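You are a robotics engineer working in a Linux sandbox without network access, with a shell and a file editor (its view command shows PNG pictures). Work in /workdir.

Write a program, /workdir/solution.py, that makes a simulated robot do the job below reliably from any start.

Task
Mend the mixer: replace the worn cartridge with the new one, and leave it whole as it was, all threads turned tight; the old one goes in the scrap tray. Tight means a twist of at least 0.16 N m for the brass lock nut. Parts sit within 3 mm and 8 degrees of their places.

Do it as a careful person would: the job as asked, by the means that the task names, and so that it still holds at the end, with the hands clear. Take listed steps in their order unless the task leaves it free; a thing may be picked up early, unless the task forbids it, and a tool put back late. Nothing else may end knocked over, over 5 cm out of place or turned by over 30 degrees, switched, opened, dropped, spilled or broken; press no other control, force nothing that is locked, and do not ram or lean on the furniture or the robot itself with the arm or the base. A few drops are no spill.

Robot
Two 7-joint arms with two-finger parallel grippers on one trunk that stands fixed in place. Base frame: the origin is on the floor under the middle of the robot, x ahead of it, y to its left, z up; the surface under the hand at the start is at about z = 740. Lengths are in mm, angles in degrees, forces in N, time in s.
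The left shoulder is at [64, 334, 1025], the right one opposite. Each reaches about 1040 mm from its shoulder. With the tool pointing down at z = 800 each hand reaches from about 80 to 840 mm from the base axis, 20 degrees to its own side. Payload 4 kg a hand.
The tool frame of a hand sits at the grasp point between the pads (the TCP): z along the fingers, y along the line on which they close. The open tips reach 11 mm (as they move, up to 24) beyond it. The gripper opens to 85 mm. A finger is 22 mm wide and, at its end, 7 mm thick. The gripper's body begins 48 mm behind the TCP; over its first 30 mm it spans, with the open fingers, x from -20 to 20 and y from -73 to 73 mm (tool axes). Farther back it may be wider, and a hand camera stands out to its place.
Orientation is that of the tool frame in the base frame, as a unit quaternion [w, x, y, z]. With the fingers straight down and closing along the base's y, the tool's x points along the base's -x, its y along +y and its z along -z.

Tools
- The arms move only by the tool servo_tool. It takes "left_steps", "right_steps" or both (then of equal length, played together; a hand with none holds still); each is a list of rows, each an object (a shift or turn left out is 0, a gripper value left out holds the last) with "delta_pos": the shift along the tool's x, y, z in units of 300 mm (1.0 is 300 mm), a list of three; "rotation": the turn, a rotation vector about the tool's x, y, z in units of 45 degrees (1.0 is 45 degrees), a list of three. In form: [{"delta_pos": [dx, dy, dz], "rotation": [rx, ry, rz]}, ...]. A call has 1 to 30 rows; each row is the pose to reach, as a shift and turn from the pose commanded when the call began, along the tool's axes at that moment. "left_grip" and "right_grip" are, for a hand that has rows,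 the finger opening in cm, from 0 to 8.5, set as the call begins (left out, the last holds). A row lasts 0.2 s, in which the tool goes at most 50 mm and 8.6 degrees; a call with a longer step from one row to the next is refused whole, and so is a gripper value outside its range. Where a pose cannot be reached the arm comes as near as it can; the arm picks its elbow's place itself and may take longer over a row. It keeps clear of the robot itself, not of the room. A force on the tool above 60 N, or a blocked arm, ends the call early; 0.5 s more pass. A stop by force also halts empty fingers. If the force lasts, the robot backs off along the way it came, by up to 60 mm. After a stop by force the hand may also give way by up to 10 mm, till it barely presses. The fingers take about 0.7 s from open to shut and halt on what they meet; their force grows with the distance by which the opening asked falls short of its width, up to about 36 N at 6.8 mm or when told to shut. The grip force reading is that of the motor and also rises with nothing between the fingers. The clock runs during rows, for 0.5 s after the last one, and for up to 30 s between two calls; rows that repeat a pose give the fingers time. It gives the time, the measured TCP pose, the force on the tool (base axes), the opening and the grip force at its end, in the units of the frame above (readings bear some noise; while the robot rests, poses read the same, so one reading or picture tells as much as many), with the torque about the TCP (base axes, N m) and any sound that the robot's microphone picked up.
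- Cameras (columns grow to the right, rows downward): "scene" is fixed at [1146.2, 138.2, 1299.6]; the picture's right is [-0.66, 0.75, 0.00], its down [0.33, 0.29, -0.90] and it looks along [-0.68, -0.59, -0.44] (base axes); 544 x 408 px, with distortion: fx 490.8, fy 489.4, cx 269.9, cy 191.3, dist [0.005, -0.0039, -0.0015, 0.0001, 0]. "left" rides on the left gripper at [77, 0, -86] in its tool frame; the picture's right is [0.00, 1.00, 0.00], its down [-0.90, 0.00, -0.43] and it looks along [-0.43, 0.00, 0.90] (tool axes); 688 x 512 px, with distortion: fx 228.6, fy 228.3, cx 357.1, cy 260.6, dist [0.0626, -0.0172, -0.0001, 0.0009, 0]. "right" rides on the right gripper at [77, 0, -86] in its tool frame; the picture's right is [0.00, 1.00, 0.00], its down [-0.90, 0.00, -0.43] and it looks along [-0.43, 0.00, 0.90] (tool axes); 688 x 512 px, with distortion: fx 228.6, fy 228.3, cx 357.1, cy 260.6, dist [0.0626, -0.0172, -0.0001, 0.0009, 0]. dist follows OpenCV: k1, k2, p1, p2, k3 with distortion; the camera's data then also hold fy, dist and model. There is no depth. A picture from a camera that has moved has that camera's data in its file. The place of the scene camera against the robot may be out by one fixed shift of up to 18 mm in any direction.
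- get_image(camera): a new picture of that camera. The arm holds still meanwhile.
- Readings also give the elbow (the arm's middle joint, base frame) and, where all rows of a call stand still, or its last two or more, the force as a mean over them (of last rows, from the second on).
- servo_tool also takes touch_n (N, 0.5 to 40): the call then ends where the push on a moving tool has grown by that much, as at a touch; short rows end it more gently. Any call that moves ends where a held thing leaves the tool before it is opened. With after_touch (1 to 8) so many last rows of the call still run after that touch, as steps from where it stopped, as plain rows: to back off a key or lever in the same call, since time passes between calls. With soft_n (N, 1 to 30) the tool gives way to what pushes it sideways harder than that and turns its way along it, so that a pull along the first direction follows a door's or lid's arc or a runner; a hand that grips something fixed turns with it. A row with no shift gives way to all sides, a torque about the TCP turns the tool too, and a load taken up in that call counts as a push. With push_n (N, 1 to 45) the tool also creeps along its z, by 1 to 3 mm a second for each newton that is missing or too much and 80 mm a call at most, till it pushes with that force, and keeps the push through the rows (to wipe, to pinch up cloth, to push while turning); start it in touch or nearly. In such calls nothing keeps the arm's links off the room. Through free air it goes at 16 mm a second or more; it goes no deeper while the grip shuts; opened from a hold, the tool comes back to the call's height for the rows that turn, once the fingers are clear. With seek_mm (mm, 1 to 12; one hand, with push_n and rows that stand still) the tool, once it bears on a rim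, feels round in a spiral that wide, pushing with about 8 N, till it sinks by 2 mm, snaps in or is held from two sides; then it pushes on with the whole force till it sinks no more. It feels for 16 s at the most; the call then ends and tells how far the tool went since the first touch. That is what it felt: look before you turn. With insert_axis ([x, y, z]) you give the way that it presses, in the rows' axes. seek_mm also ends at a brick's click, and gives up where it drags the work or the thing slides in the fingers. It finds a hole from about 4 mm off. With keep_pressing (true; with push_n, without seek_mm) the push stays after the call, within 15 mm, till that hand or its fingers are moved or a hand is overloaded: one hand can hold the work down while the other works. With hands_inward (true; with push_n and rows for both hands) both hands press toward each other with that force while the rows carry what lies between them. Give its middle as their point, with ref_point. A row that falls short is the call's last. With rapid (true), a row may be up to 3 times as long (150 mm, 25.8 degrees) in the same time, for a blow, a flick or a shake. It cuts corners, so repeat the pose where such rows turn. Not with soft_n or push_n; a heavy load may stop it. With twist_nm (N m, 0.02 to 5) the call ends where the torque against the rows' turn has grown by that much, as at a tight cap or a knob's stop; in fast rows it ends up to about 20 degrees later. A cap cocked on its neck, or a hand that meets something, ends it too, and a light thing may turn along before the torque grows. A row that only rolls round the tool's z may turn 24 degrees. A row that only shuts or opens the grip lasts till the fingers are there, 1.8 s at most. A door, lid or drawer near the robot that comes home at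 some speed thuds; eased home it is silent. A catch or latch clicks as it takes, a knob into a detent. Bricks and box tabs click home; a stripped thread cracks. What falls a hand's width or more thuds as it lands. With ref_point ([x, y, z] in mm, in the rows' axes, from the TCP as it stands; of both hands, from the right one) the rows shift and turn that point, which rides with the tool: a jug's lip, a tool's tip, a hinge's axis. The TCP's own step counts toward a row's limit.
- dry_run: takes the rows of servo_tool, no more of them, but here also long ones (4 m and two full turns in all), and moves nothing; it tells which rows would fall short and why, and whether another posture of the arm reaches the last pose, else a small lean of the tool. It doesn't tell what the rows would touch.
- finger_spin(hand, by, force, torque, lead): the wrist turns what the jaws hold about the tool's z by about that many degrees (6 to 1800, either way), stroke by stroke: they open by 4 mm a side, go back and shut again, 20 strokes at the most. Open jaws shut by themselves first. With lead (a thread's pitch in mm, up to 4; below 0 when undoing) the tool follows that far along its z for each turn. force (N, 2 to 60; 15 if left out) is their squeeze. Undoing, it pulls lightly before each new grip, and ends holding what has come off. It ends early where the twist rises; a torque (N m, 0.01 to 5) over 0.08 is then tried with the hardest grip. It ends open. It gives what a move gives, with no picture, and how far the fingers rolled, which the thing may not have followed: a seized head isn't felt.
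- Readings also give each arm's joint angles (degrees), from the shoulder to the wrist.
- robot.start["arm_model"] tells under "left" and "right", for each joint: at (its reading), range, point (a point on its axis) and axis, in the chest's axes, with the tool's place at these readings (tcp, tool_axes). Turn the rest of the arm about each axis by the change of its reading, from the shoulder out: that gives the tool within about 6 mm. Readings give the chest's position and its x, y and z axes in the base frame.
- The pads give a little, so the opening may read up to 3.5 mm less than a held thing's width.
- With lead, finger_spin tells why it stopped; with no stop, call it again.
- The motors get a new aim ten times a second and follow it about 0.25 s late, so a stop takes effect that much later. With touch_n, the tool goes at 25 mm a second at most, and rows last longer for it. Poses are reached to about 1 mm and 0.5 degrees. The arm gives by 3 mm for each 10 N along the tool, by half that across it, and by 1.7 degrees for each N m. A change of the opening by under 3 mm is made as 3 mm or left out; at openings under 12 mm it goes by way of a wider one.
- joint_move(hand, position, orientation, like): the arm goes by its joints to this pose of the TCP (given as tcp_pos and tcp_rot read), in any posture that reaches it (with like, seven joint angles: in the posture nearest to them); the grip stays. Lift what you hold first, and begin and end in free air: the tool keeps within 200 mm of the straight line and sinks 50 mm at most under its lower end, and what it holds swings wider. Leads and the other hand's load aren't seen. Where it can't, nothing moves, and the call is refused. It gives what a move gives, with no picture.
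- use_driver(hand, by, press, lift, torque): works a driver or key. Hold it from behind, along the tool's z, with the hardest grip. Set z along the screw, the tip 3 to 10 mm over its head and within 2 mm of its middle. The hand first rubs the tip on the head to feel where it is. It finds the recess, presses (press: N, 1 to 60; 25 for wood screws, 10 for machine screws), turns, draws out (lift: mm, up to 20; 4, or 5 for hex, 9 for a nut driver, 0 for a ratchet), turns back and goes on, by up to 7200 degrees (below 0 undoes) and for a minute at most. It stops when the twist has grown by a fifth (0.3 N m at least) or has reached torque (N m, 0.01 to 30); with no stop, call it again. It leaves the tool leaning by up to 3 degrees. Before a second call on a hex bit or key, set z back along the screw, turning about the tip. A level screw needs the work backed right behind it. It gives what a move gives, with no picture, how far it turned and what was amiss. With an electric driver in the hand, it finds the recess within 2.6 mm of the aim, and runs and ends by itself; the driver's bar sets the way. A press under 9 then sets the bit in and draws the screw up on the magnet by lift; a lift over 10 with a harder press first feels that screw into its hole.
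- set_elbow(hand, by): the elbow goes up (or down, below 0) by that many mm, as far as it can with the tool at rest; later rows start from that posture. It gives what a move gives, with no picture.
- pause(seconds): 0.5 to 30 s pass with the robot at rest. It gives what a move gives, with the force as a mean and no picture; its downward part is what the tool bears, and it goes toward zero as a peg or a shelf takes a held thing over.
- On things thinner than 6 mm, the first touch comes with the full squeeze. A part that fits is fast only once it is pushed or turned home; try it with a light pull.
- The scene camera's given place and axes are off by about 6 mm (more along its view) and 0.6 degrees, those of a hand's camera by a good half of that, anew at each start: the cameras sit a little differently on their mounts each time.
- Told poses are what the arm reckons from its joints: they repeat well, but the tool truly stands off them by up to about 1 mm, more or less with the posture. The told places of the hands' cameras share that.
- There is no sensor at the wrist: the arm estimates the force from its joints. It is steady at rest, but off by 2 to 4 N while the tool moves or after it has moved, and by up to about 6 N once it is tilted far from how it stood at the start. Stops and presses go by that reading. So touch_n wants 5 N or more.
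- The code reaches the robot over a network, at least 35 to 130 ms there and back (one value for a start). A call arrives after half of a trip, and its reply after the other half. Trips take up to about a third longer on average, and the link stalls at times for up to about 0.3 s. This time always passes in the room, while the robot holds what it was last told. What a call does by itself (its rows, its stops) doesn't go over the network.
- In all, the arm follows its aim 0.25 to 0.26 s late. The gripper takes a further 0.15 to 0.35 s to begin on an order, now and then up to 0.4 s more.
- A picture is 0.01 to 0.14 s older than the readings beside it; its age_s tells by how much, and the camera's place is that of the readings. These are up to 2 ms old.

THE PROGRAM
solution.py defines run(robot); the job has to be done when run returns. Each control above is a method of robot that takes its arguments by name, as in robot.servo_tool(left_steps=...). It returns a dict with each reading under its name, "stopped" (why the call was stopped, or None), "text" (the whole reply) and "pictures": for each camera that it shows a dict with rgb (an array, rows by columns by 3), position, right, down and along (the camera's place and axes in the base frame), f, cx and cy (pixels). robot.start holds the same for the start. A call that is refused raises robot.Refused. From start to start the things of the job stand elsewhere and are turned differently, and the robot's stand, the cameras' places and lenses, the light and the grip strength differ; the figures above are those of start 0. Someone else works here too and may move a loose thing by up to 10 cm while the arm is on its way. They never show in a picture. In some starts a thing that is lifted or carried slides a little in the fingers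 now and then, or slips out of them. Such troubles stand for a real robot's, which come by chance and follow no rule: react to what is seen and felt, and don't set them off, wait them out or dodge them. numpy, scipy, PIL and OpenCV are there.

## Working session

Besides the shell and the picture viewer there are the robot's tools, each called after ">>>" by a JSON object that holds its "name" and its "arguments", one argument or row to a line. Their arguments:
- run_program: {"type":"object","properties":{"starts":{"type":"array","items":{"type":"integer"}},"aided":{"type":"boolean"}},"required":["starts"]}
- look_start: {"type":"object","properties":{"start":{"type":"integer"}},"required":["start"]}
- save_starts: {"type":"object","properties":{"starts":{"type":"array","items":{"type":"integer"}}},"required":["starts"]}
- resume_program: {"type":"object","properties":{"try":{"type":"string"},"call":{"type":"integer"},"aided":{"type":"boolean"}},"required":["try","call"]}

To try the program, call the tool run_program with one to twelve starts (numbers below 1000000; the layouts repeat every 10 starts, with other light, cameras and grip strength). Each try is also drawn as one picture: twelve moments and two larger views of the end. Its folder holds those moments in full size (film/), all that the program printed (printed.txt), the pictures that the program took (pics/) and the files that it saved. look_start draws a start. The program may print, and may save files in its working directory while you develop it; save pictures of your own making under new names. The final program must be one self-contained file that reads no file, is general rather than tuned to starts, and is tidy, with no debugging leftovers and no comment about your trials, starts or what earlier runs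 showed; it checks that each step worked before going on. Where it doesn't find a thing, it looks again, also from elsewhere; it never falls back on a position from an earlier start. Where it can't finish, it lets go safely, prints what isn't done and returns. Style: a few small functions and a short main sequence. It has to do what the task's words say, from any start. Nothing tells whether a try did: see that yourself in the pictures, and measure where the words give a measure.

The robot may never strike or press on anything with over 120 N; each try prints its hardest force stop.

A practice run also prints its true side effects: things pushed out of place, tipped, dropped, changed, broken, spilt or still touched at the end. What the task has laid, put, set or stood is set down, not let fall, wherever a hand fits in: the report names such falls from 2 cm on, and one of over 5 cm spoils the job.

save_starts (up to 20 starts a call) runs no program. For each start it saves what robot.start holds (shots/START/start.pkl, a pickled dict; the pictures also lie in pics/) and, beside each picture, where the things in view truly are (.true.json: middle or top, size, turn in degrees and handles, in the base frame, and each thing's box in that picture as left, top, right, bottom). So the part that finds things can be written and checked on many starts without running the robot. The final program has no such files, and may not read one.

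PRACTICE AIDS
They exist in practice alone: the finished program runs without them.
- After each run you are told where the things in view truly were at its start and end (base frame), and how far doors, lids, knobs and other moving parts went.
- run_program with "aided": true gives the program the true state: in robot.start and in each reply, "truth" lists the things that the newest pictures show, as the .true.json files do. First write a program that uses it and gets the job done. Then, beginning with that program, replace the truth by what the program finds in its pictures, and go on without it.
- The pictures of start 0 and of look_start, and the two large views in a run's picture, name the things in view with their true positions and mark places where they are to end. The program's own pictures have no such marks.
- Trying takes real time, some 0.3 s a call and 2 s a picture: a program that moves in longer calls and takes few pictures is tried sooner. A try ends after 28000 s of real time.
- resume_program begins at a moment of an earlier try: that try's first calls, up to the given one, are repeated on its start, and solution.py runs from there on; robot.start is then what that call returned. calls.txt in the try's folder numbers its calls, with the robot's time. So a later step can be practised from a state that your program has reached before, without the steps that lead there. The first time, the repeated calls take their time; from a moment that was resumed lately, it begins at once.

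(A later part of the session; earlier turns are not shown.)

View /workdir/pics/all_left.png

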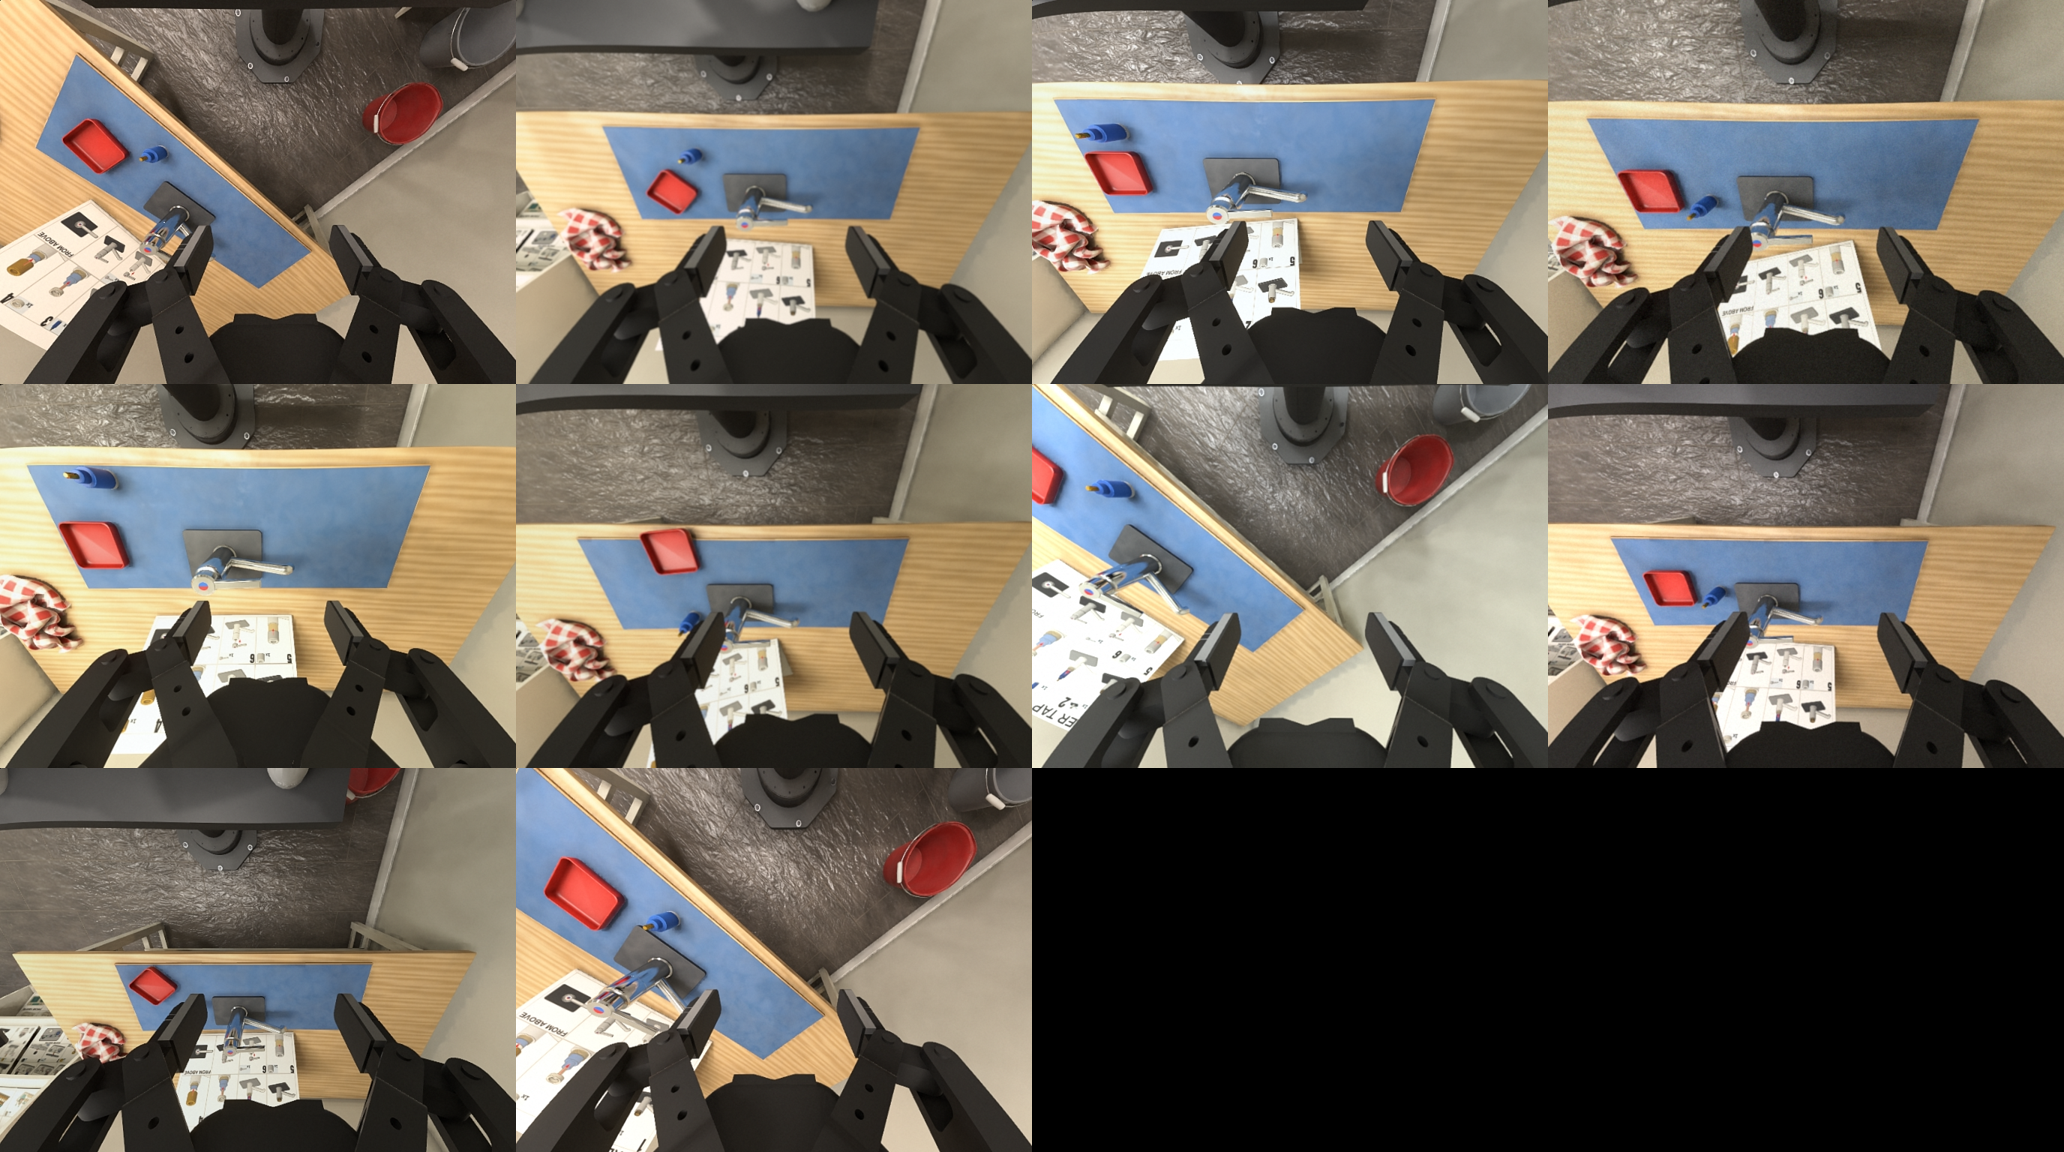

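```bash
mkdir -p /workdir/dev; cd /workdir; cat > dev/base.py <<'EOF'
import numpy as np, cv2, pickle
from scipy.spatial.transform import Rotation as Rot
np.set_printoptions(precision=2, suppress=True, linewidth=160)

def down(yaw):
    """Tool pointing down; yaw 0 has the jaws closing along base y, camera on the robot's side."""
    return Rot.from_euler('z', yaw, degrees=True) * Rot.from_quat([0, 1, 0, 0])

class Arm:
    def __init__(s, robot, hand):
        s.robot, s.hand = robot, hand
        s.take(robot.start)
    def take(s, r):
        s.r = r
        s.pos = np.array(r[s.hand + '_tcp_pos'], float)
        w, x, y, z = r[s.hand + '_tcp_rot']
        s.rot = Rot.from_quat([x, y, z, w])
        s.force = np.array(r[s.hand + '_wrist_force']); s.torque = np.array(r[s.hand + '_torque'])
        s.opening = r[s.hand + '_opening']; s.gf = r[s.hand + '_grip_force']; s.joints = r[s.hand + '_joint angles']
        return r
    def yaw(s):
        m = s.rot.as_matrix(); return np.degrees(np.arctan2(-m[1,0], -m[0,0]))
    def log(s, tag=''):
        extra = [l for l in s.r['text'].split('\n') if not l.startswith(('left_', 'right_', 'chest', 'time', 'pictures'))]
        print(f"[{s.r['time']:.1f}] {tag} {s.hand} pos {s.pos} yaw {s.yaw():.1f} F {s.force} T {np.round(s.torque,3).tolist()} open {s.opening} gf {s.gf} j7 {s.joints[6]} stop {s.r['stopped']} {extra}")
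    def rows(s, pos, rot, step=45, turn=8, n=None):
        d = s.rot.inv().apply(np.asarray(pos, float) - s.pos)
        rv = (s.rot.inv() * rot).as_rotvec(degrees=True)
        n = n or int(max(1, np.ceil(np.linalg.norm(d) / step), np.ceil(np.linalg.norm(rv) / turn)))
        return [dict(delta_pos=(d * k / n / 300).tolist(), rotation=(rv * k / n / 45).tolist()) for k in range(1, n + 1)]
    def servo(s, rows, grip=None, tag='', **kw):
        kw[s.hand + '_steps'] = rows
        if grip is not None: kw[s.hand + '_grip'] = grip / 10
        s.take(s.robot.servo_tool(**kw)); s.log(tag); return s.r
    def move(s, pos, rot=None, grip=None, step=45, turn=8, tag='move', hold=0, **kw):
        rot = s.rot if rot is None else rot
        for _ in range(5):
            rows = s.rows(pos, rot, step, turn)
            rows += [rows[-1]] * hold
            s.servo(rows[:30], grip, tag, **kw)
            if len(rows) <= 30 or s.r['stopped']: break
        return s.r
    def grip(s, mm, tag='grip', **kw):
        return s.servo([{}], mm, tag, **kw)
    def pic(s, name=None, cam=None):
        cam = cam or s.hand
        r = s.robot.get_image(camera=cam)
        p = r['pictures'][cam]
        if name:
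            cv2.imwrite(name + '.png', p['rgb'][:, :, ::-1]); pickle.dump(dict(p, tcp=s.pos, q=s.rot.as_quat(), truth=r.get('truth')), open(name + '.pkl', 'wb'))
        s.truth = r.get('truth')
        return p
    def look_at(s, target, eye, **kw):
        along = np.asarray(target, float) - eye; along /= np.linalg.norm(along)
        right = np.cross([0, 0, 1], along); right /= np.linalg.norm(right)
        dn = np.cross(along, right)
        C = np.array([[0, 1, 0], [-0.9024, 0, -0.4308], [-0.4308, 0, 0.9024]]).T
        R = Rot.from_matrix(np.array([right, dn, along]).T @ C.T)
        return s.move(np.asarray(eye, float) - R.apply([77, 0, -86]), R, **kw)
def things(r):
    return {t['name']: t for t in r['truth'] if 'centre' in t}
EOF
cat > dev/e1.py <<'EOF'
def run(robot):
    print(robot.start.get('truth'))
    print([m for m in dir(robot) if not m.startswith('_')])
    L = Arm(robot, 'left'); R = Arm(robot, 'right')
    tap = np.array([571, 30, 0.]); new = np.array([576, -145, 0.])
    R.move([400, -400, 1100], down(0))
    print(R.r['text']); print(list(R.r['pictures']))
    L.look_at([830, 90, 850], [660, 90, 1080]); L.pic('sheet1')
    L.move(tap + [0, 0, 980], down(0)); L.pic('top1')
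    L.move(tap + [-30, 0, 960], down(0)); L.pic('top2')
    L.move(tap + [-100, 0, 960], down(0))
    L.move(tap + [-70, 0, 850], down(0)); L.pic('side1')
    L.move(tap + [-100, 0, 1000], down(0))
    L.move(new + [0, 0, 1000], down(0))
    L.move(new + [0, 0, 870], down(0)); L.pic('new1')
    L.move(new + [-50, 0, 830], down(0)); L.pic('new2')
    L.move(new + [-50, 0, 790], down(0)); L.pic('new3')
    L.move(new + [-50, 0, 1000], down(0))
EOF
cat dev/base.py dev/e1.py > solution.py
```

```text
(no output)
```

>>> {"name": "run_program", "arguments": {
  "starts": [3],
  "aided": true
}}

```text
start 3: the program ran to its end; ended at 21 s after 19 calls; force stops 0; side effects: none; picture: runs/003_start3/film.png
truly, at the start (base frame, mm): new cartridge middle [576.0, -145.0, 796.0], turned 130.0 degrees; tap lever middle [571.0, 68.0, 913.0], turned -90.0 degrees; chrome shroud middle [571.0, 30.0, 877.0], turned -90.0 degrees; scrap tray top [546.0, -270.0, 755.0], turned 90.0 degrees; mixer tap body middle [571.0, 67.0, 809.0], turned -90.0 degrees; blue work board middle [526.0, 60.0, 745.0], turned -90.0 degrees; scrap tray middle [546.0, -270.0, 763.0], turned -90.0 degrees
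truly, at the end (base frame, mm): new cartridge middle [576.0, -145.0, 796.0], turned 130.0 degrees; tap lever middle [571.0, 68.0, 913.0], turned -90.0 degrees; chrome shroud middle [571.0, 30.0, 877.0], turned -90.0 degrees; scrap tray top [546.0, -270.0, 755.0], turned 90.0 degrees; scrap tray middle [546.0, -270.0, 763.0], turned -90.0 degrees; mixer tap body middle [571.0, 67.0, 809.0], turned -90.0 degrees; blue work board middle [526.0, 60.0, 745.0], turned -90.0 degrees; mixer leaflet middle [862.0, 66.0, 873.0], turned -75.0 degrees
ght_elbow: [87.0, -433.0, 1431.9]
right joints allow a turn about the tool's z of: [360.0, -50.0]
chest position: [-0.0, -0.0, 1025.0]
chest axes: [[1.0, 0.0, 0.0], [0.0, 1.0, 0.0], [0.0, 0.0, 1.0]]
[]
[4.8] move left pos [ 751.1   89.5 1009.1] yaw -0.0 F [-1.8  0.   1.6] T [0.1, -0.18, -0.15] open 85.2 gf 0.1 j7 159.6 stop None ["left joints allow a turn about the tool's z of: [10.0, -330.0]"]
[6.9] move left pos [571.3  30.1 982.3] yaw -0.2 F [-1.2 -0.3  1.7] T [0.2, -0.21, -0.02] open 85.2 gf 0.1 j7 139.5 stop None ["left joints allow a turn about the tool's z of: [40.0, -350.0]"]
[7.9] move left pos [541.5  30.5 959.6] yaw 0.2 F [-0.5  1.4  1.2] T [-0.26, 0.03, 0.06] open 85.2 gf 0.0 j7 136.3 stop None ["left joints allow a turn about the tool's z of: [50.0, -350.0]"]
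[9.1] move left pos [470.3  29.9 960.2] yaw -0.2 F [0.1 1.  1.8] T [-0.05, 0.06, -0.22] open 85.2 gf 0.1 j7 130.7 stop None ["left joints allow a turn about the tool's z of: [80.0, -360.0]"]
[10.3] move left pos [500.6  30.  849.7] yaw 0.3 F [-1.2  0.9  2.3] T [-0.1, -0.13, -0.2] open 85.2 gf 0.1 j7 129.4 stop None ["left joints allow a turn about the tool's z of: [70.0, -360.0]"]
[11.9] move left pos [ 471.6   30.  1000.6] yaw -0.3 F [-0.1  0.5  1.3] T [-0.02, 0.2, 0.05] open 85.2 gf 0.1 j7 131.5 stop None ["left joints allow a turn about the tool's z of: [70.0, -360.0]"]
[14.1] move left pos [ 563.5 -124.7  998. ] yaw 0.1 F [-0.8  1.1  1. ] T [-0.3, -0.19, -0.12] open 85.2 gf 0.1 j7 136.8 stop None ['left hand out of reach, approached as far as the arm can: row 5 (row 5: joint 4 at its end (1 is at the shoulder); short by 24.0 mm and 0.0 degrees)', "left joints allow a turn about the tool's z of: [30.0, -310.0]"]
[15.6] move left pos [ 576.1 -144.2  870.6] yaw 0.1 F [ 0.9 -0.8  0.3] T [0.11, 0.2, -0.04] open 85.2 gf 0.0 j7 132.0 stop None ["left joints allow a turn about the tool's z of: [40.0, -320.0]"]
[16.9] move left pos [ 525.6 -145.2  830.4] yaw 0.1 F [ 0.7  0.6 -0.4] T [-0.09, 0.33, -0.03] open 85.2 gf 0.0 j7 124.2 stop None ["left joints allow a turn about the tool's z of: [60.0, -330.0]"]
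[18.5] move left pos [ 526.1 -145.4  790.1] yaw -0.5 F [-0.9  1.3  0.4] T [-0.17, -0.12, -0.04] open 85.2 gf 0.1 j7 124.1 stop None ["left joints allow a turn about the tool's z of: [60.0, -330.0]"]
[20.9] move left pos [ 527.5 -144.7  998.7] yaw 0.2 F [-0.6  1.3  1.1] T [-0.2, -0.11, -0.06] open 85.2 gf 0.0 j7 130.1 stop None ["left joints allow a turn about the tool's z of: [40.0, -310.0]"]
```

```bash
cd /workdir; ls runs/003_start3; cat runs/003_start3/calls.txt | head -5; head -c 4000 runs/003_start3/printed.txt; cat > dev/mont.py <<'EOF'
import sys,cv2,numpy as np
# mont.py out cols scale [x0,y0,x1,y1|-] files
out,cols,sc,crop=sys.argv[1],int(sys.argv[2]),float(sys.argv[3]),sys.argv[4]
ims=[]
for f in sys.argv[5:]:
    im=cv2.imread(f)
    if crop!='-':
        x0,y0,x1,y1=map(int,crop.split(',')); im=im[y0:y1,x0:x1]
    im=cv2.resize(im,None,fx=sc,fy=sc,interpolation=cv2.INTER_CUBIC if sc>1 else cv2.INTER_AREA)
    cv2.putText(im,'/'.join(f.split('/')[-2:])[:-4],(4,14),0,0.45,(0,255,255),1)
    ims.append(im)
H=max(i.shape[0] for i in ims);W=max(i.shape[1] for i in ims)
o=np.zeros((H*((len(ims)+cols-1)//cols),W*cols,3),np.uint8)
for k,i in enumerate(ims): o[k//cols*H:k//cols*H+i.shape[0],k%cols*W:k%cols*W+i.shape[1]]=i
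cv2.imwrite(out,o)
EOF
d=runs/003_start3; python3 dev/mont.py pics/m.png 3 1.6 150,60,560,380 $d/top1.png $d/top2.png $d/side1.png $d/new1.png $d/new2.png $d/new3.png;  python3 dev/mont.py pics/m2.png 1 2 - $d/sheet1.png
```

```text
calls.txt
film
film.png
new1.pkl
new1.png
new2.pkl
new2.png
new3.pkl
new3.png
pics
printed.txt
sheet1.pkl
sheet1.png
side1.pkl
side1.png
solution.py
top1.pkl
top1.png
top2.pkl
top2.png
1 2.0 s servo_tool
2 4.8 s servo_tool
3 4.9 s get_image
4 6.9 s servo_tool
5 7.0 s get_image
[{'name': 'new cartridge', 'centre': [576.0, -145.0, 796.0], 'size': [35.0, 35.0, 91.0], 'yaw': 130.0, 'tilt': 0, 'foot_top_z': [751.0, 842.0]}, {'name': 'tap lever', 'centre': [571.0, 68.0, 913.0], 'size': [119.0, 42.0, 25.0], 'yaw': -90.0, 'tilt': 3, 'foot_top_z': [897.0, 928.0]}, {'name': 'chrome shroud', 'centre': [571.0, 30.0, 877.0], 'size': [53.0, 53.0, 48.0], 'yaw': -90.0, 'tilt': 0, 'foot_top_z': [853.0, 901.0]}, {'name': 'scrap tray', 'top': [546.0, -270.0, 755.0], 'size': [102.0, 102.0], 'yaw': 90.0}, {'name': 'mixer tap body', 'centre': [571.0, 67.0, 809.0], 'size': [264.0, 130.0, 117.0], 'yaw': -90.0, 'tilt': 0, 'foot_top_z': [751.0, 867.0]}, {'name': 'blue work board', 'centre': [526.0, 60.0, 745.0], 'size': [840.0, 296.0, 11.0], 'yaw': -90.0, 'tilt': 0, 'foot_top_z': [740.0, 751.0]}, {'name': 'scrap tray', 'centre': [546.0, -270.0, 763.0], 'size': [110.0, 110.0, 25.0], 'yaw': -90.0, 'tilt': 0, 'foot_top_z': [751.0, 776.0]}]
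['Refused', 'start']
[2.0] move right pos [ 399.5 -400.1 1099.9] yaw -0.0 F [-0.1  1.6  1. ] T [-0.4, -0.01, 0.31] open 85.2 gf 0.0 j7 175.4 stop None ["right joints allow a turn about the tool's z of: [360.0, -50.0]"]
time: 2.0
left_tcp_pos: [439.9, 133.8, 1080.9]
left_tcp_rot: [0.0, -0.001, 1.0, 0.0]
left_wrist_force: [0.1, -0.1, 0.7]
left_torque: [-0.06, 0.0, -0.01]
left_opening: 85.2
left_grip_force: 0.1
left_joint angles: [2.5, 19.5, -35.7, 80.2, 11.3, 83.9, 142.1]
left_elbow: [196.9, 331.0, 1423.0]
right_tcp_pos: [399.5, -400.1, 1099.9]
right_tcp_rot: [0.002, 0.0, 1.0, 0.002]
right_wrist_force: [-0.1, 1.6, 1.0]
right_torque: [-0.4, -0.01, 0.31]
right_opening: 85.2
right_grip_force: 0.0
right_joint angles: [-70.1, 15.4, -74.1, 90.3, 14.6, 85.4, 175.4]
right_elbow: [87.0, -433.0, 1431.9]
right joints allow a turn about the tool's z of: [360.0, -50.0]
chest position: [-0.0, -0.0, 1025.0]
chest axes: [[1.0, 0.0, 0.0], [0.0, 1.0, 0.0], [0.0, 0.0, 1.0]]
[]
[4.8] move left pos [ 751.1   89.5 1009.1] yaw -0.0 F [-1.8  0.   1.6] T [0.1, -0.18, -0.15] open 85.2 gf 0.1 j7 159.6 stop None ["left joints allow a turn about the tool's z of: [10.0, -330.0]"]
[6.9] move left pos [571.3  30.1 982.3] yaw -0.2 F [-1.2 -0.3  1.7] T [0.2, -0.21, -0.02] open 85.2 gf 0.1 j7 139.5 stop None ["left joints allow a turn about the tool's z of: [40.0, -350.0]"]
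[7.9] move left pos [541.5  30.5 959.6] yaw 0.2 F [-0.5  1.4  1.2] T [-0.26, 0.03, 0.06] open 85.2 gf 0.0 j7 136.3 stop None ["left joints allow a turn about the tool's z of: [50.0, -350.0]"]
[9.1] move left pos [470.3  29.9 960.2] yaw -0.2 F [0.1 1.  1.8] T [-0.05, 0.06, -0.22] open 85.2 gf 0.1 j7 130.7 stop None ["left joints allow a turn about the tool's z of: [80.0, -360.0]"]
[10.3] move left pos [500.6  30.  849.7] yaw 0.3 F [-1.2  0.9  2.3] T [-0.1, -0.13, -0.2] open 85.2 gf 0.1 j7 129.4 stop None ["left joints allow a turn about the tool's z of: [70.0, -360.0]"]
[11.9] move left pos [ 471.6   30.  1000.6] yaw -0.3 F [-0.1  0.5  1.3] T [-0.02, 0.2, 0.05] open 85.2 gf 0.1 j7 131.5 stop None ["left joints allow a turn about the tool's z of: [70.0, -360.0]"]
[14.1] move left pos [ 563.5 -124.7  998. ] yaw 0.1 F [-0.8  1.1  1. ] T [-0.3, -0.19, -0.12] open 85.2 gf 0.1 j7 136.8 stop None ['left hand out of reach, approached as far as the arm can: row 5 (row 5: joint 4 at its end (1 is at the shoulder); short by 24.0 mm and 0.0 degrees)', "left joints allow a turn about the tool's z of: [30.0, -310.0]"]
[15.6] move left pos [ 576.1 -144.2  870.6] yaw 0.1 F [ 0.9 -0.8  0.3] T [0.11, 0.2, -0.04] open 85.2 gf 0.0 j7 132.0 stop None ["left joints allow a turn about the tool's z of: [40.0, -320.0]"]
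[16.9] move left pos [ 525.6 -145.2  830.4] yaw 0.1 F [ 0.7  0.6 -0.4] T [-0.09, 0.33, -0.03] open 85.2 gf 0.0 j7 124.2 stop None ["left joints allow a turn about the tool's z of: [60.0, -330.0]"]
[18.5] move left pos [ 526.1 -145.4  790.1] yaw -0.5 F [-0.9  1.3  0.4] T [-0.17, -0.12, -0.04] open 85.2 gf 0.1 j7 124.1 stop None ["left joints allow a turn about the tool'
```

View /workdir/pics/m.png

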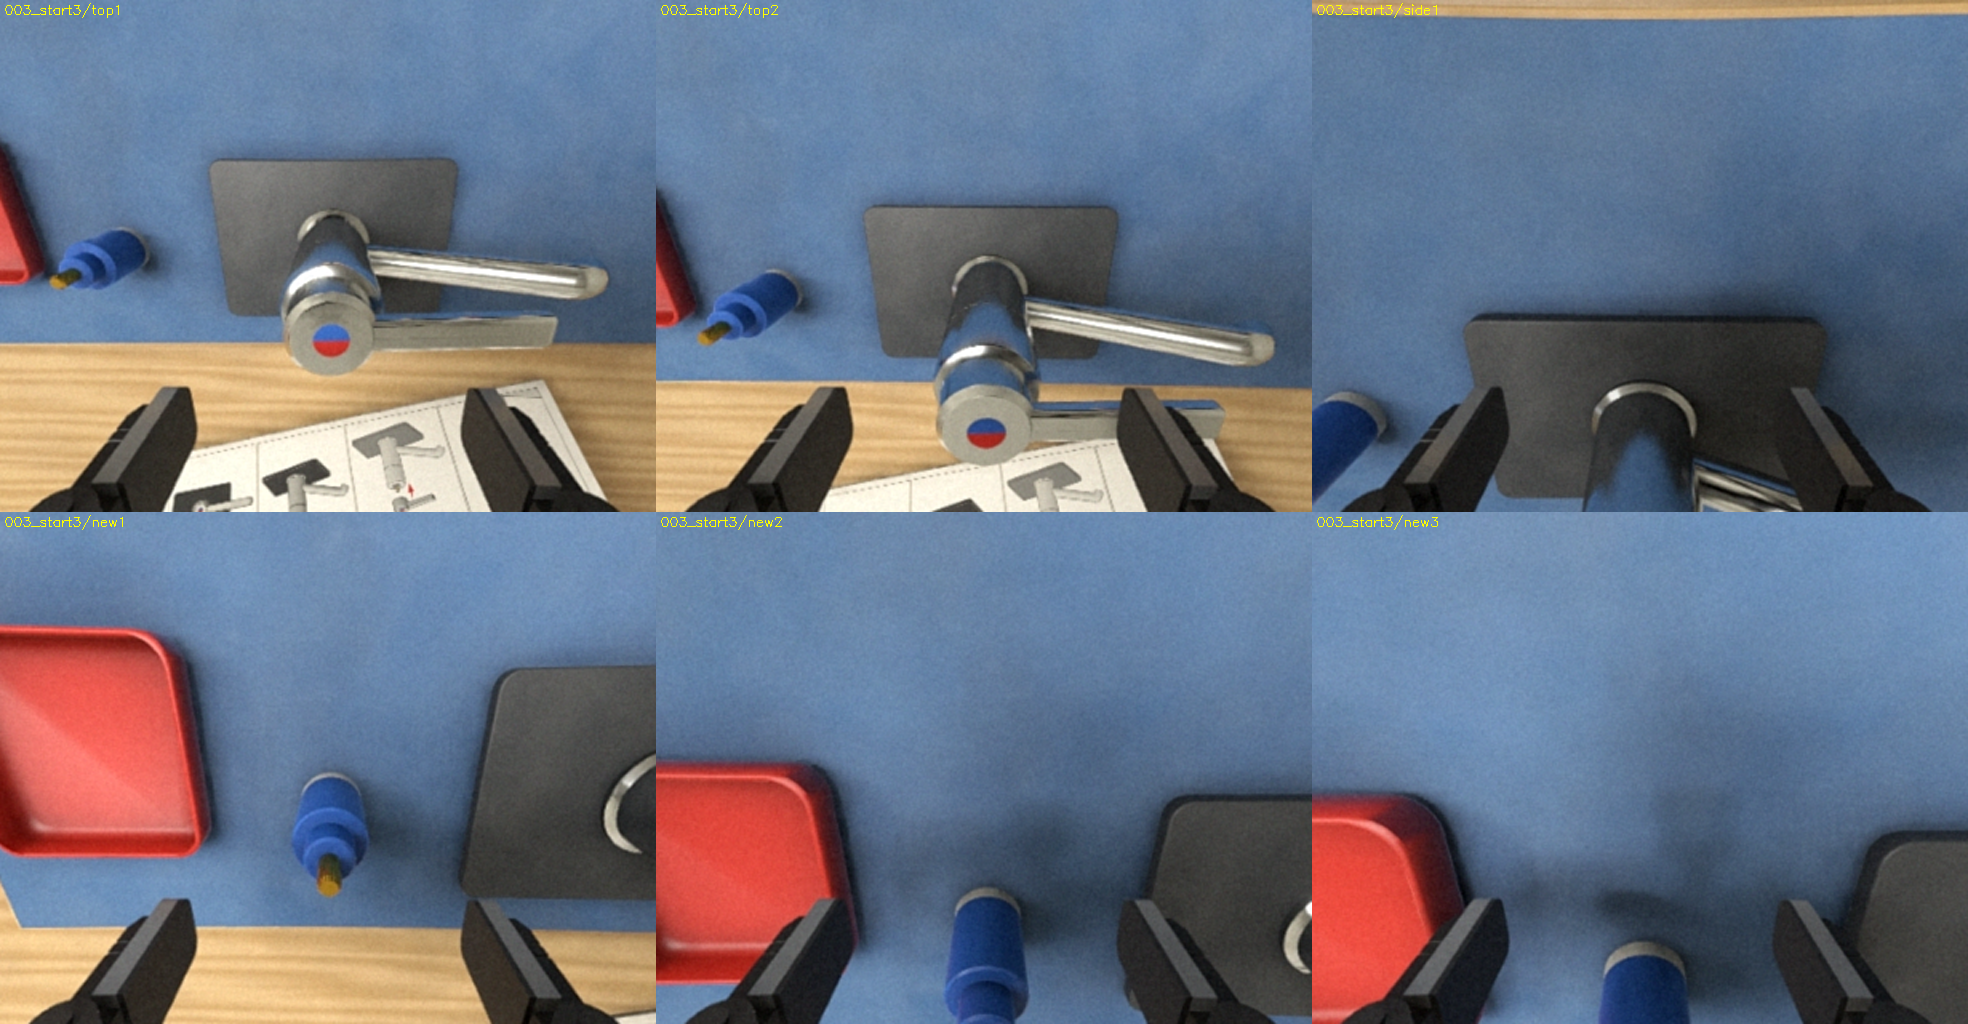

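View /workdir/pics/m2.png

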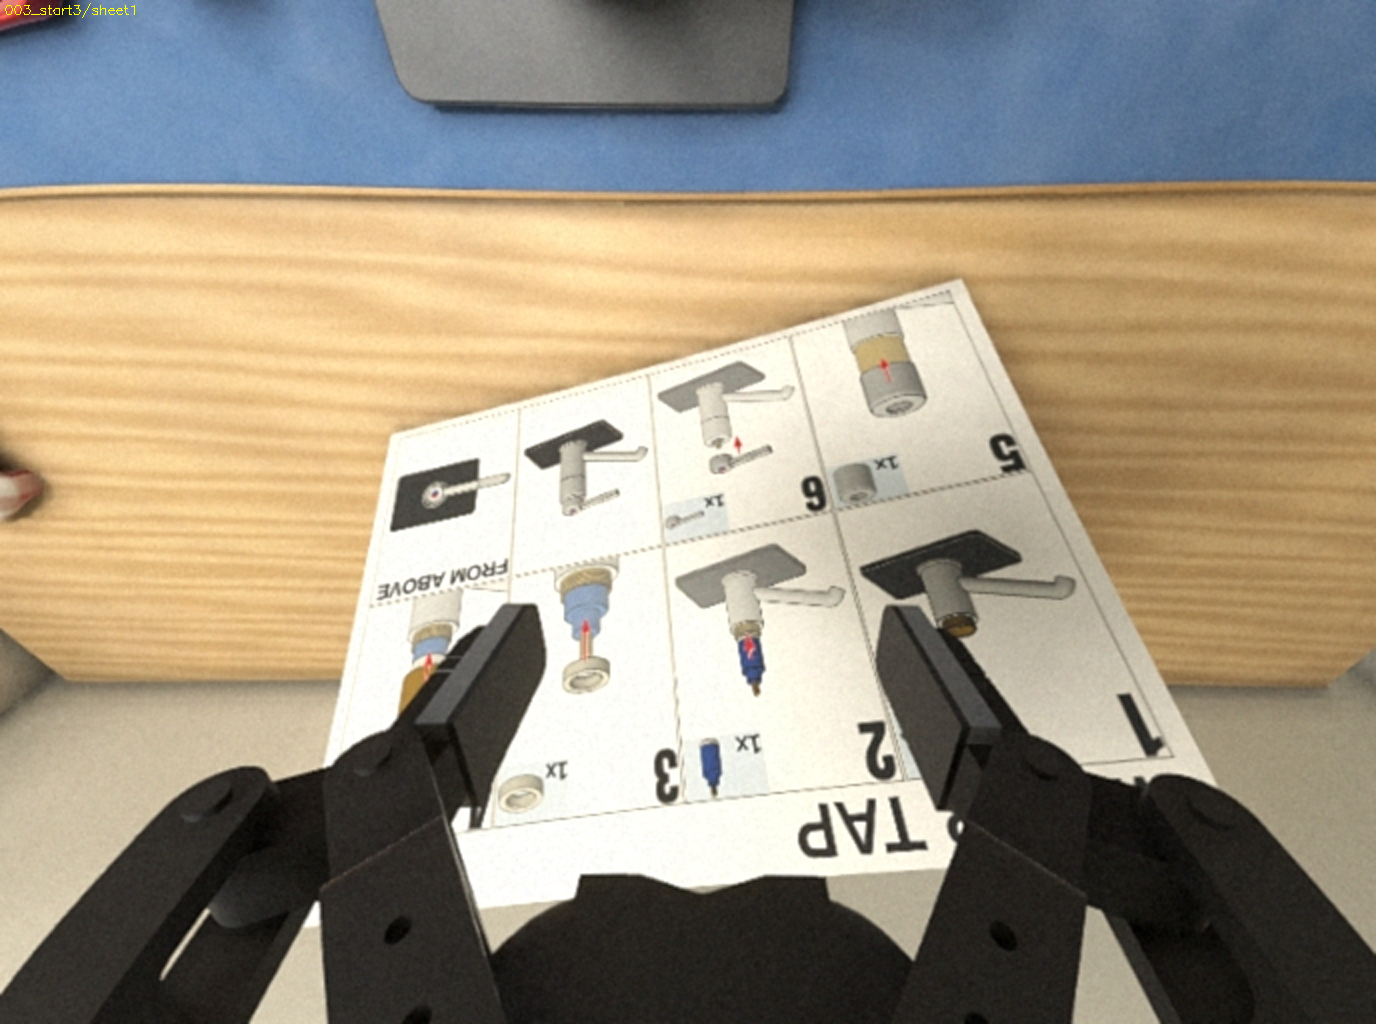

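```bash
cd /workdir; sed -i "s/'chest', 'time', 'pictures'))\]/'chest', 'time', 'pictures', 'left joints', 'right joints'))]/" dev/base.py; cat > dev/e2.py <<'EOF'
def run(robot):
    L = Arm(robot, 'left'); R = Arm(robot, 'right')
    tap = np.array([571, 30, 0.]); new = np.array([576, -145, 0.])
    R.move([400, -400, 1100], down(0))
    L.move(tap + [0, 0, 980], down(90), grip=70); L.pic('top1')
    L.move(tap + [0, 0, 918], down(90), step=15, hold=2); L.pic('a0')
    L.grip(0); L.pic('a1')
    for z in (919,920,922,924,927,932,940,960):
        L.move(tap + [0, 0, z], down(90), step=2, hold=2)
    L.pic('a2'); print(L.truth)
    L.pic('s2','scene'); print(L.truth)
    p = np.array([450, 170, 0.])
    L.move(p + [0, 0, 960], down(90)); L.pic('a3')
    L.move(p + [0, 0, 800], down(90), step=30)
    L.move(p + [0, 0, 755], down(90), step=5, touch_n=6); L.pic('a4'); print(L.truth)
    L.grip(70); L.pic('a5'); print(L.truth)
    L.move(p + [0, 0, 960], down(90)); L.pic('a6'); print(L.truth)
    L.move(tap + [0, 0, 950], down(90)); L.pic('a7'); print(L.truth)
EOF
cat dev/base.py dev/e2.py > solution.py
```

```text
(no output)
```

>>> {"name": "run_program", "arguments": {
  "starts": [3],
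  "aided": true
}}

```text
start 3: the program ran to its end; ended at 33 s after 28 calls; force stops 0; side effects: none; picture: runs/004_start3/film.png
truly, at the start (base frame, mm): new cartridge middle [576.0, -145.0, 796.0], turned 130.0 degrees; tap lever middle [571.0, 68.0, 913.0], turned -90.0 degrees; chrome shroud middle [571.0, 30.0, 877.0], turned -90.0 degrees; scrap tray top [546.0, -270.0, 755.0], turned 90.0 degrees; mixer tap body middle [571.0, 67.0, 809.0], turned -90.0 degrees; blue work board middle [526.0, 60.0, 745.0], turned -90.0 degrees; scrap tray middle [546.0, -270.0, 763.0], turned -90.0 degrees
truly, at the end (base frame, mm): new cartridge middle [576.0, -145.0, 796.0], turned 130.0 degrees; tap lever middle [443.0, 208.0, 763.0], turned -80.0 degrees; brass lock nut middle [571.0, 30.0, 875.0], turned -90.0 degrees; chrome shroud middle [566.0, 34.0, 911.0], turned -91.0 degrees; scrap tray top [546.0, -270.0, 755.0], turned 90.0 degrees; mixer tap body middle [571.0, 67.0, 809.0], turned -90.0 degrees; blue work board middle [526.0, 60.0, 745.0], turned -90.0 degrees; mixer leaflet middle [862.0, 66.0, 873.0], turned -75.0 degrees; scrap tray middle [546.0, -270.0, 763.0], turned -90.0 degrees
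op_z': [751.0, 776.0]}, {'name': 'brass lock nut', 'centre': [571.0, 30.0, 875.0], 'size': [48.0, 48.0, 42.0], 'yaw': -90.0, 'tilt': 0, 'foot_top_z': [854.0, 896.0]}, {'name': 'chrome shroud', 'centre': [564.0, 36.0, 912.0], 'size': [53.0, 53.0, 48.0], 'yaw': -92.0, 'tilt': 22, 'foot_top_z': [876.0, 949.0]}, {'name': 'worn cartridge', 'centre': [571.0, 30.0, 872.0], 'size': [35.0, 35.0, 91.0], 'yaw': -90.0, 'tilt': 0, 'foot_top_z': [827.0, 918.0]}, {'name': 'scrap tray', 'top': [546.0, -270.0, 755.0], 'size': [102.0, 102.0], 'yaw': 90.0}, {'name': 'mixer tap body', 'centre': [571.0, 67.0, 809.0], 'size': [264.0, 130.0, 117.0], 'yaw': -90.0, 'tilt': 0, 'foot_top_z': [751.0, 867.0]}, {'name': 'blue work board', 'centre': [526.0, 60.0, 745.0], 'size': [840.0, 296.0, 11.0], 'yaw': -90.0, 'tilt': 0, 'foot_top_z': [740.0, 751.0]}, {'name': 'scrap tray', 'centre': [546.0, -270.0, 763.0], 'size': [110.0, 110.0, 25.0], 'yaw': -90.0, 'tilt': 0, 'foot_top_z': [751.0, 776.0]}, {'name': 'mixer leaflet', 'centre': [862.0, 66.0, 873.0], 'size': [420.0, 193.0, 265.0], 'yaw': -75.0, 'tilt': 0, 'foot_top_z': [740.0, 1005.0]}]
[32.5] move left pos [571.6  29.8 949.1] yaw 90.1 F [-0.5  2.3  1.7] T [-0.3, -0.01, -0.04] open 70.4 gf 0.1 j7 53.8 stop None []
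[{'name': 'new cartridge', 'centre': [576.0, -145.0, 796.0], 'size': [35.0, 35.0, 91.0], 'yaw': 130.0, 'tilt': 0, 'foot_top_z': [751.0, 842.0]}, {'name': 'tap lever', 'centre': [443.0, 208.0, 763.0], 'size': [119.0, 42.0, 25.0], 'yaw': -80.0, 'tilt': 0, 'foot_top_z': [751.0, 776.0]}, {'name': 'brass lock nut', 'centre': [571.0, 30.0, 875.0], 'size': [48.0, 48.0, 42.0], 'yaw': -90.0, 'tilt': 0, 'foot_top_z': [854.0, 896.0]}, {'name': 'chrome shroud', 'centre': [566.0, 34.0, 911.0], 'size': [53.0, 53.0, 48.0], 'yaw': -91.0, 'tilt': 16, 'foot_top_z': [878.0, 945.0]}, {'name': 'scrap tray', 'top': [546.0, -270.0, 755.0], 'size': [102.0, 102.0], 'yaw': 90.0}, {'name': 'mixer tap body', 'centre': [571.0, 67.0, 809.0], 'size': [264.0, 130.0, 117.0], 'yaw': -90.0, 'tilt': 0, 'foot_top_z': [751.0, 867.0]}, {'name': 'blue work board', 'centre': [526.0, 60.0, 745.0], 'size': [840.0, 296.0, 11.0], 'yaw': -90.0, 'tilt': 0, 'foot_top_z': [740.0, 751.0]}, {'name': 'mixer leaflet', 'centre': [862.0, 66.0, 873.0], 'size': [420.0, 193.0, 265.0], 'yaw': -75.0, 'tilt': 0, 'foot_top_z': [740.0, 1005.0]}, {'name': 'scrap tray', 'centre': [546.0, -270.0, 763.0], 'size': [110.0, 110.0, 25.0], 'yaw': -90.0, 'tilt': 0, 'foot_top_z': [751.0, 776.0]}]
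```

```bash
cd /workdir; d=runs/004_start3; grep -v "^\[{" $d/printed.txt; python3 dev/mont.py pics/m.png 3 1.5 150,100,560,440 $d/a{0,1,2,3,4,5,6,7}.png $d/s2.png
```

```text
[2.1] move right pos [ 400.  -400.5 1100.2] yaw -0.0 F [-0.4  1.   1.2] T [-0.26, -0.06, 0.35] open 85.2 gf 0.0 j7 175.4 stop None []
[5.2] move left pos [571.3  29.5 980.2] yaw 89.8 F [ 0.4 -1.3  1. ] T [0.11, 0.26, 0.02] open 70.4 gf 0.1 j7 54.8 stop None []
[7.3] move left pos [570.4  29.8 917.4] yaw 89.8 F [-1.4 -0.3  1.5] T [0.22, -0.15, -0.03] open 70.4 gf 0.1 j7 54.1 stop None []
[9.1] grip left pos [570.9  29.8 918.7] yaw 90.2 F [-0.8  0.6  3.4] T [0.06, -0.04, -0.08] open 49.9 gf 32.5 j7 53.7 stop None []
[10.3] move left pos [570.9  29.8 918.7] yaw 90.2 F [-0.8  0.5  3.4] T [0.06, -0.06, -0.08] open 49.9 gf 31.7 j7 53.7 stop None []
[11.5] move left pos [570.9  30.  918.7] yaw 89.7 F [-0.6 -1.5  1.3] T [-0.01, -0.21, 0.02] open 49.9 gf 31.9 j7 54.4 stop None []
[12.8] move left pos [570.9  29.9 918.7] yaw 90.2 F [ 1.2 -3.4 -4.4] T [0.01, -0.33, -0.02] open 49.9 gf 32.1 j7 53.8 stop None []
[14.4] move left pos [570.7  31.1 927.1] yaw 90.2 F [0.4 0.8 0.5] T [-0.22, -0.04, -0.15] open 49.9 gf 31.6 j7 53.8 stop None ['heard: pop']
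[15.6] move left pos [571.   29.8 927.4] yaw 89.7 F [0.2 1.2 0.4] T [-0.16, 0.0, -0.07] open 49.9 gf 31.8 j7 54.2 stop None []
[17.1] move left pos [571.   29.7 931.8] yaw 90.0 F [-0.4 -0.5 -0.6] T [0.04, 0.04, -0.19] open 49.9 gf 31.9 j7 54.1 stop None []
[19.1] move left pos [571.2  29.9 941.2] yaw 90.0 F [-0.4  0.5  0. ] T [-0.07, -0.03, -0.26] open 49.9 gf 32.1 j7 54.2 stop None []
[22.0] move left pos [571.6  30.5 959.4] yaw 90.0 F [-1.8 -0.2  1.1] T [0.07, -0.25, -0.21] open 49.9 gf 31.4 j7 54.4 stop None []
[23.8] move left pos [449.  169.1 960.6] yaw 90.0 F [-0.8  0.6 -0.1] T [-0.09, 0.06, -0.2] open 41.9 gf 30.2 j7 61.7 stop None []
[25.6] move left pos [450.4 169.7 800. ] yaw 89.8 F [ 0.1 -0.4  2. ] T [0.02, -0.18, -0.1] open 41.9 gf 30.5 j7 57.6 stop None []
[27.7] move left pos [449.9 171.4 774.6] yaw 90.2 F [-0.1 -0.2  0.6] T [-0.04, 0.13, 0.07] open 41.2 gf 29.6 j7 56.9 stop stopped in row 8 (left hand): the force on the tool changed by as much as was asked; the commanded pose now lies on the row's line, as far along as the tool got ["stopped in row 8 (left hand): the force on the tool changed by as much as was asked; the commanded pose now lies on the row's line, as far along as the tool got"]
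[29.2] grip left pos [450.1 171.3 774.8] yaw 90.2 F [-0.1 -0.1  1.3] T [-0.04, 0.12, 0.06] open 70.4 gf 0.0 j7 56.9 stop None []
[30.8] move left pos [448.8 169.9 961.2] yaw 90.0 F [-1.3  1.4  0.1] T [-0.24, -0.01, -0.11] open 70.4 gf 0.1 j7 61.8 stop None []
[32.5] move left pos [571.6  29.8 949.1] yaw 90.1 F [-0.5  2.3  1.7] T [-0.3, -0.01, -0.04] open 70.4 gf 0.1 j7 53.8 stop None []
```

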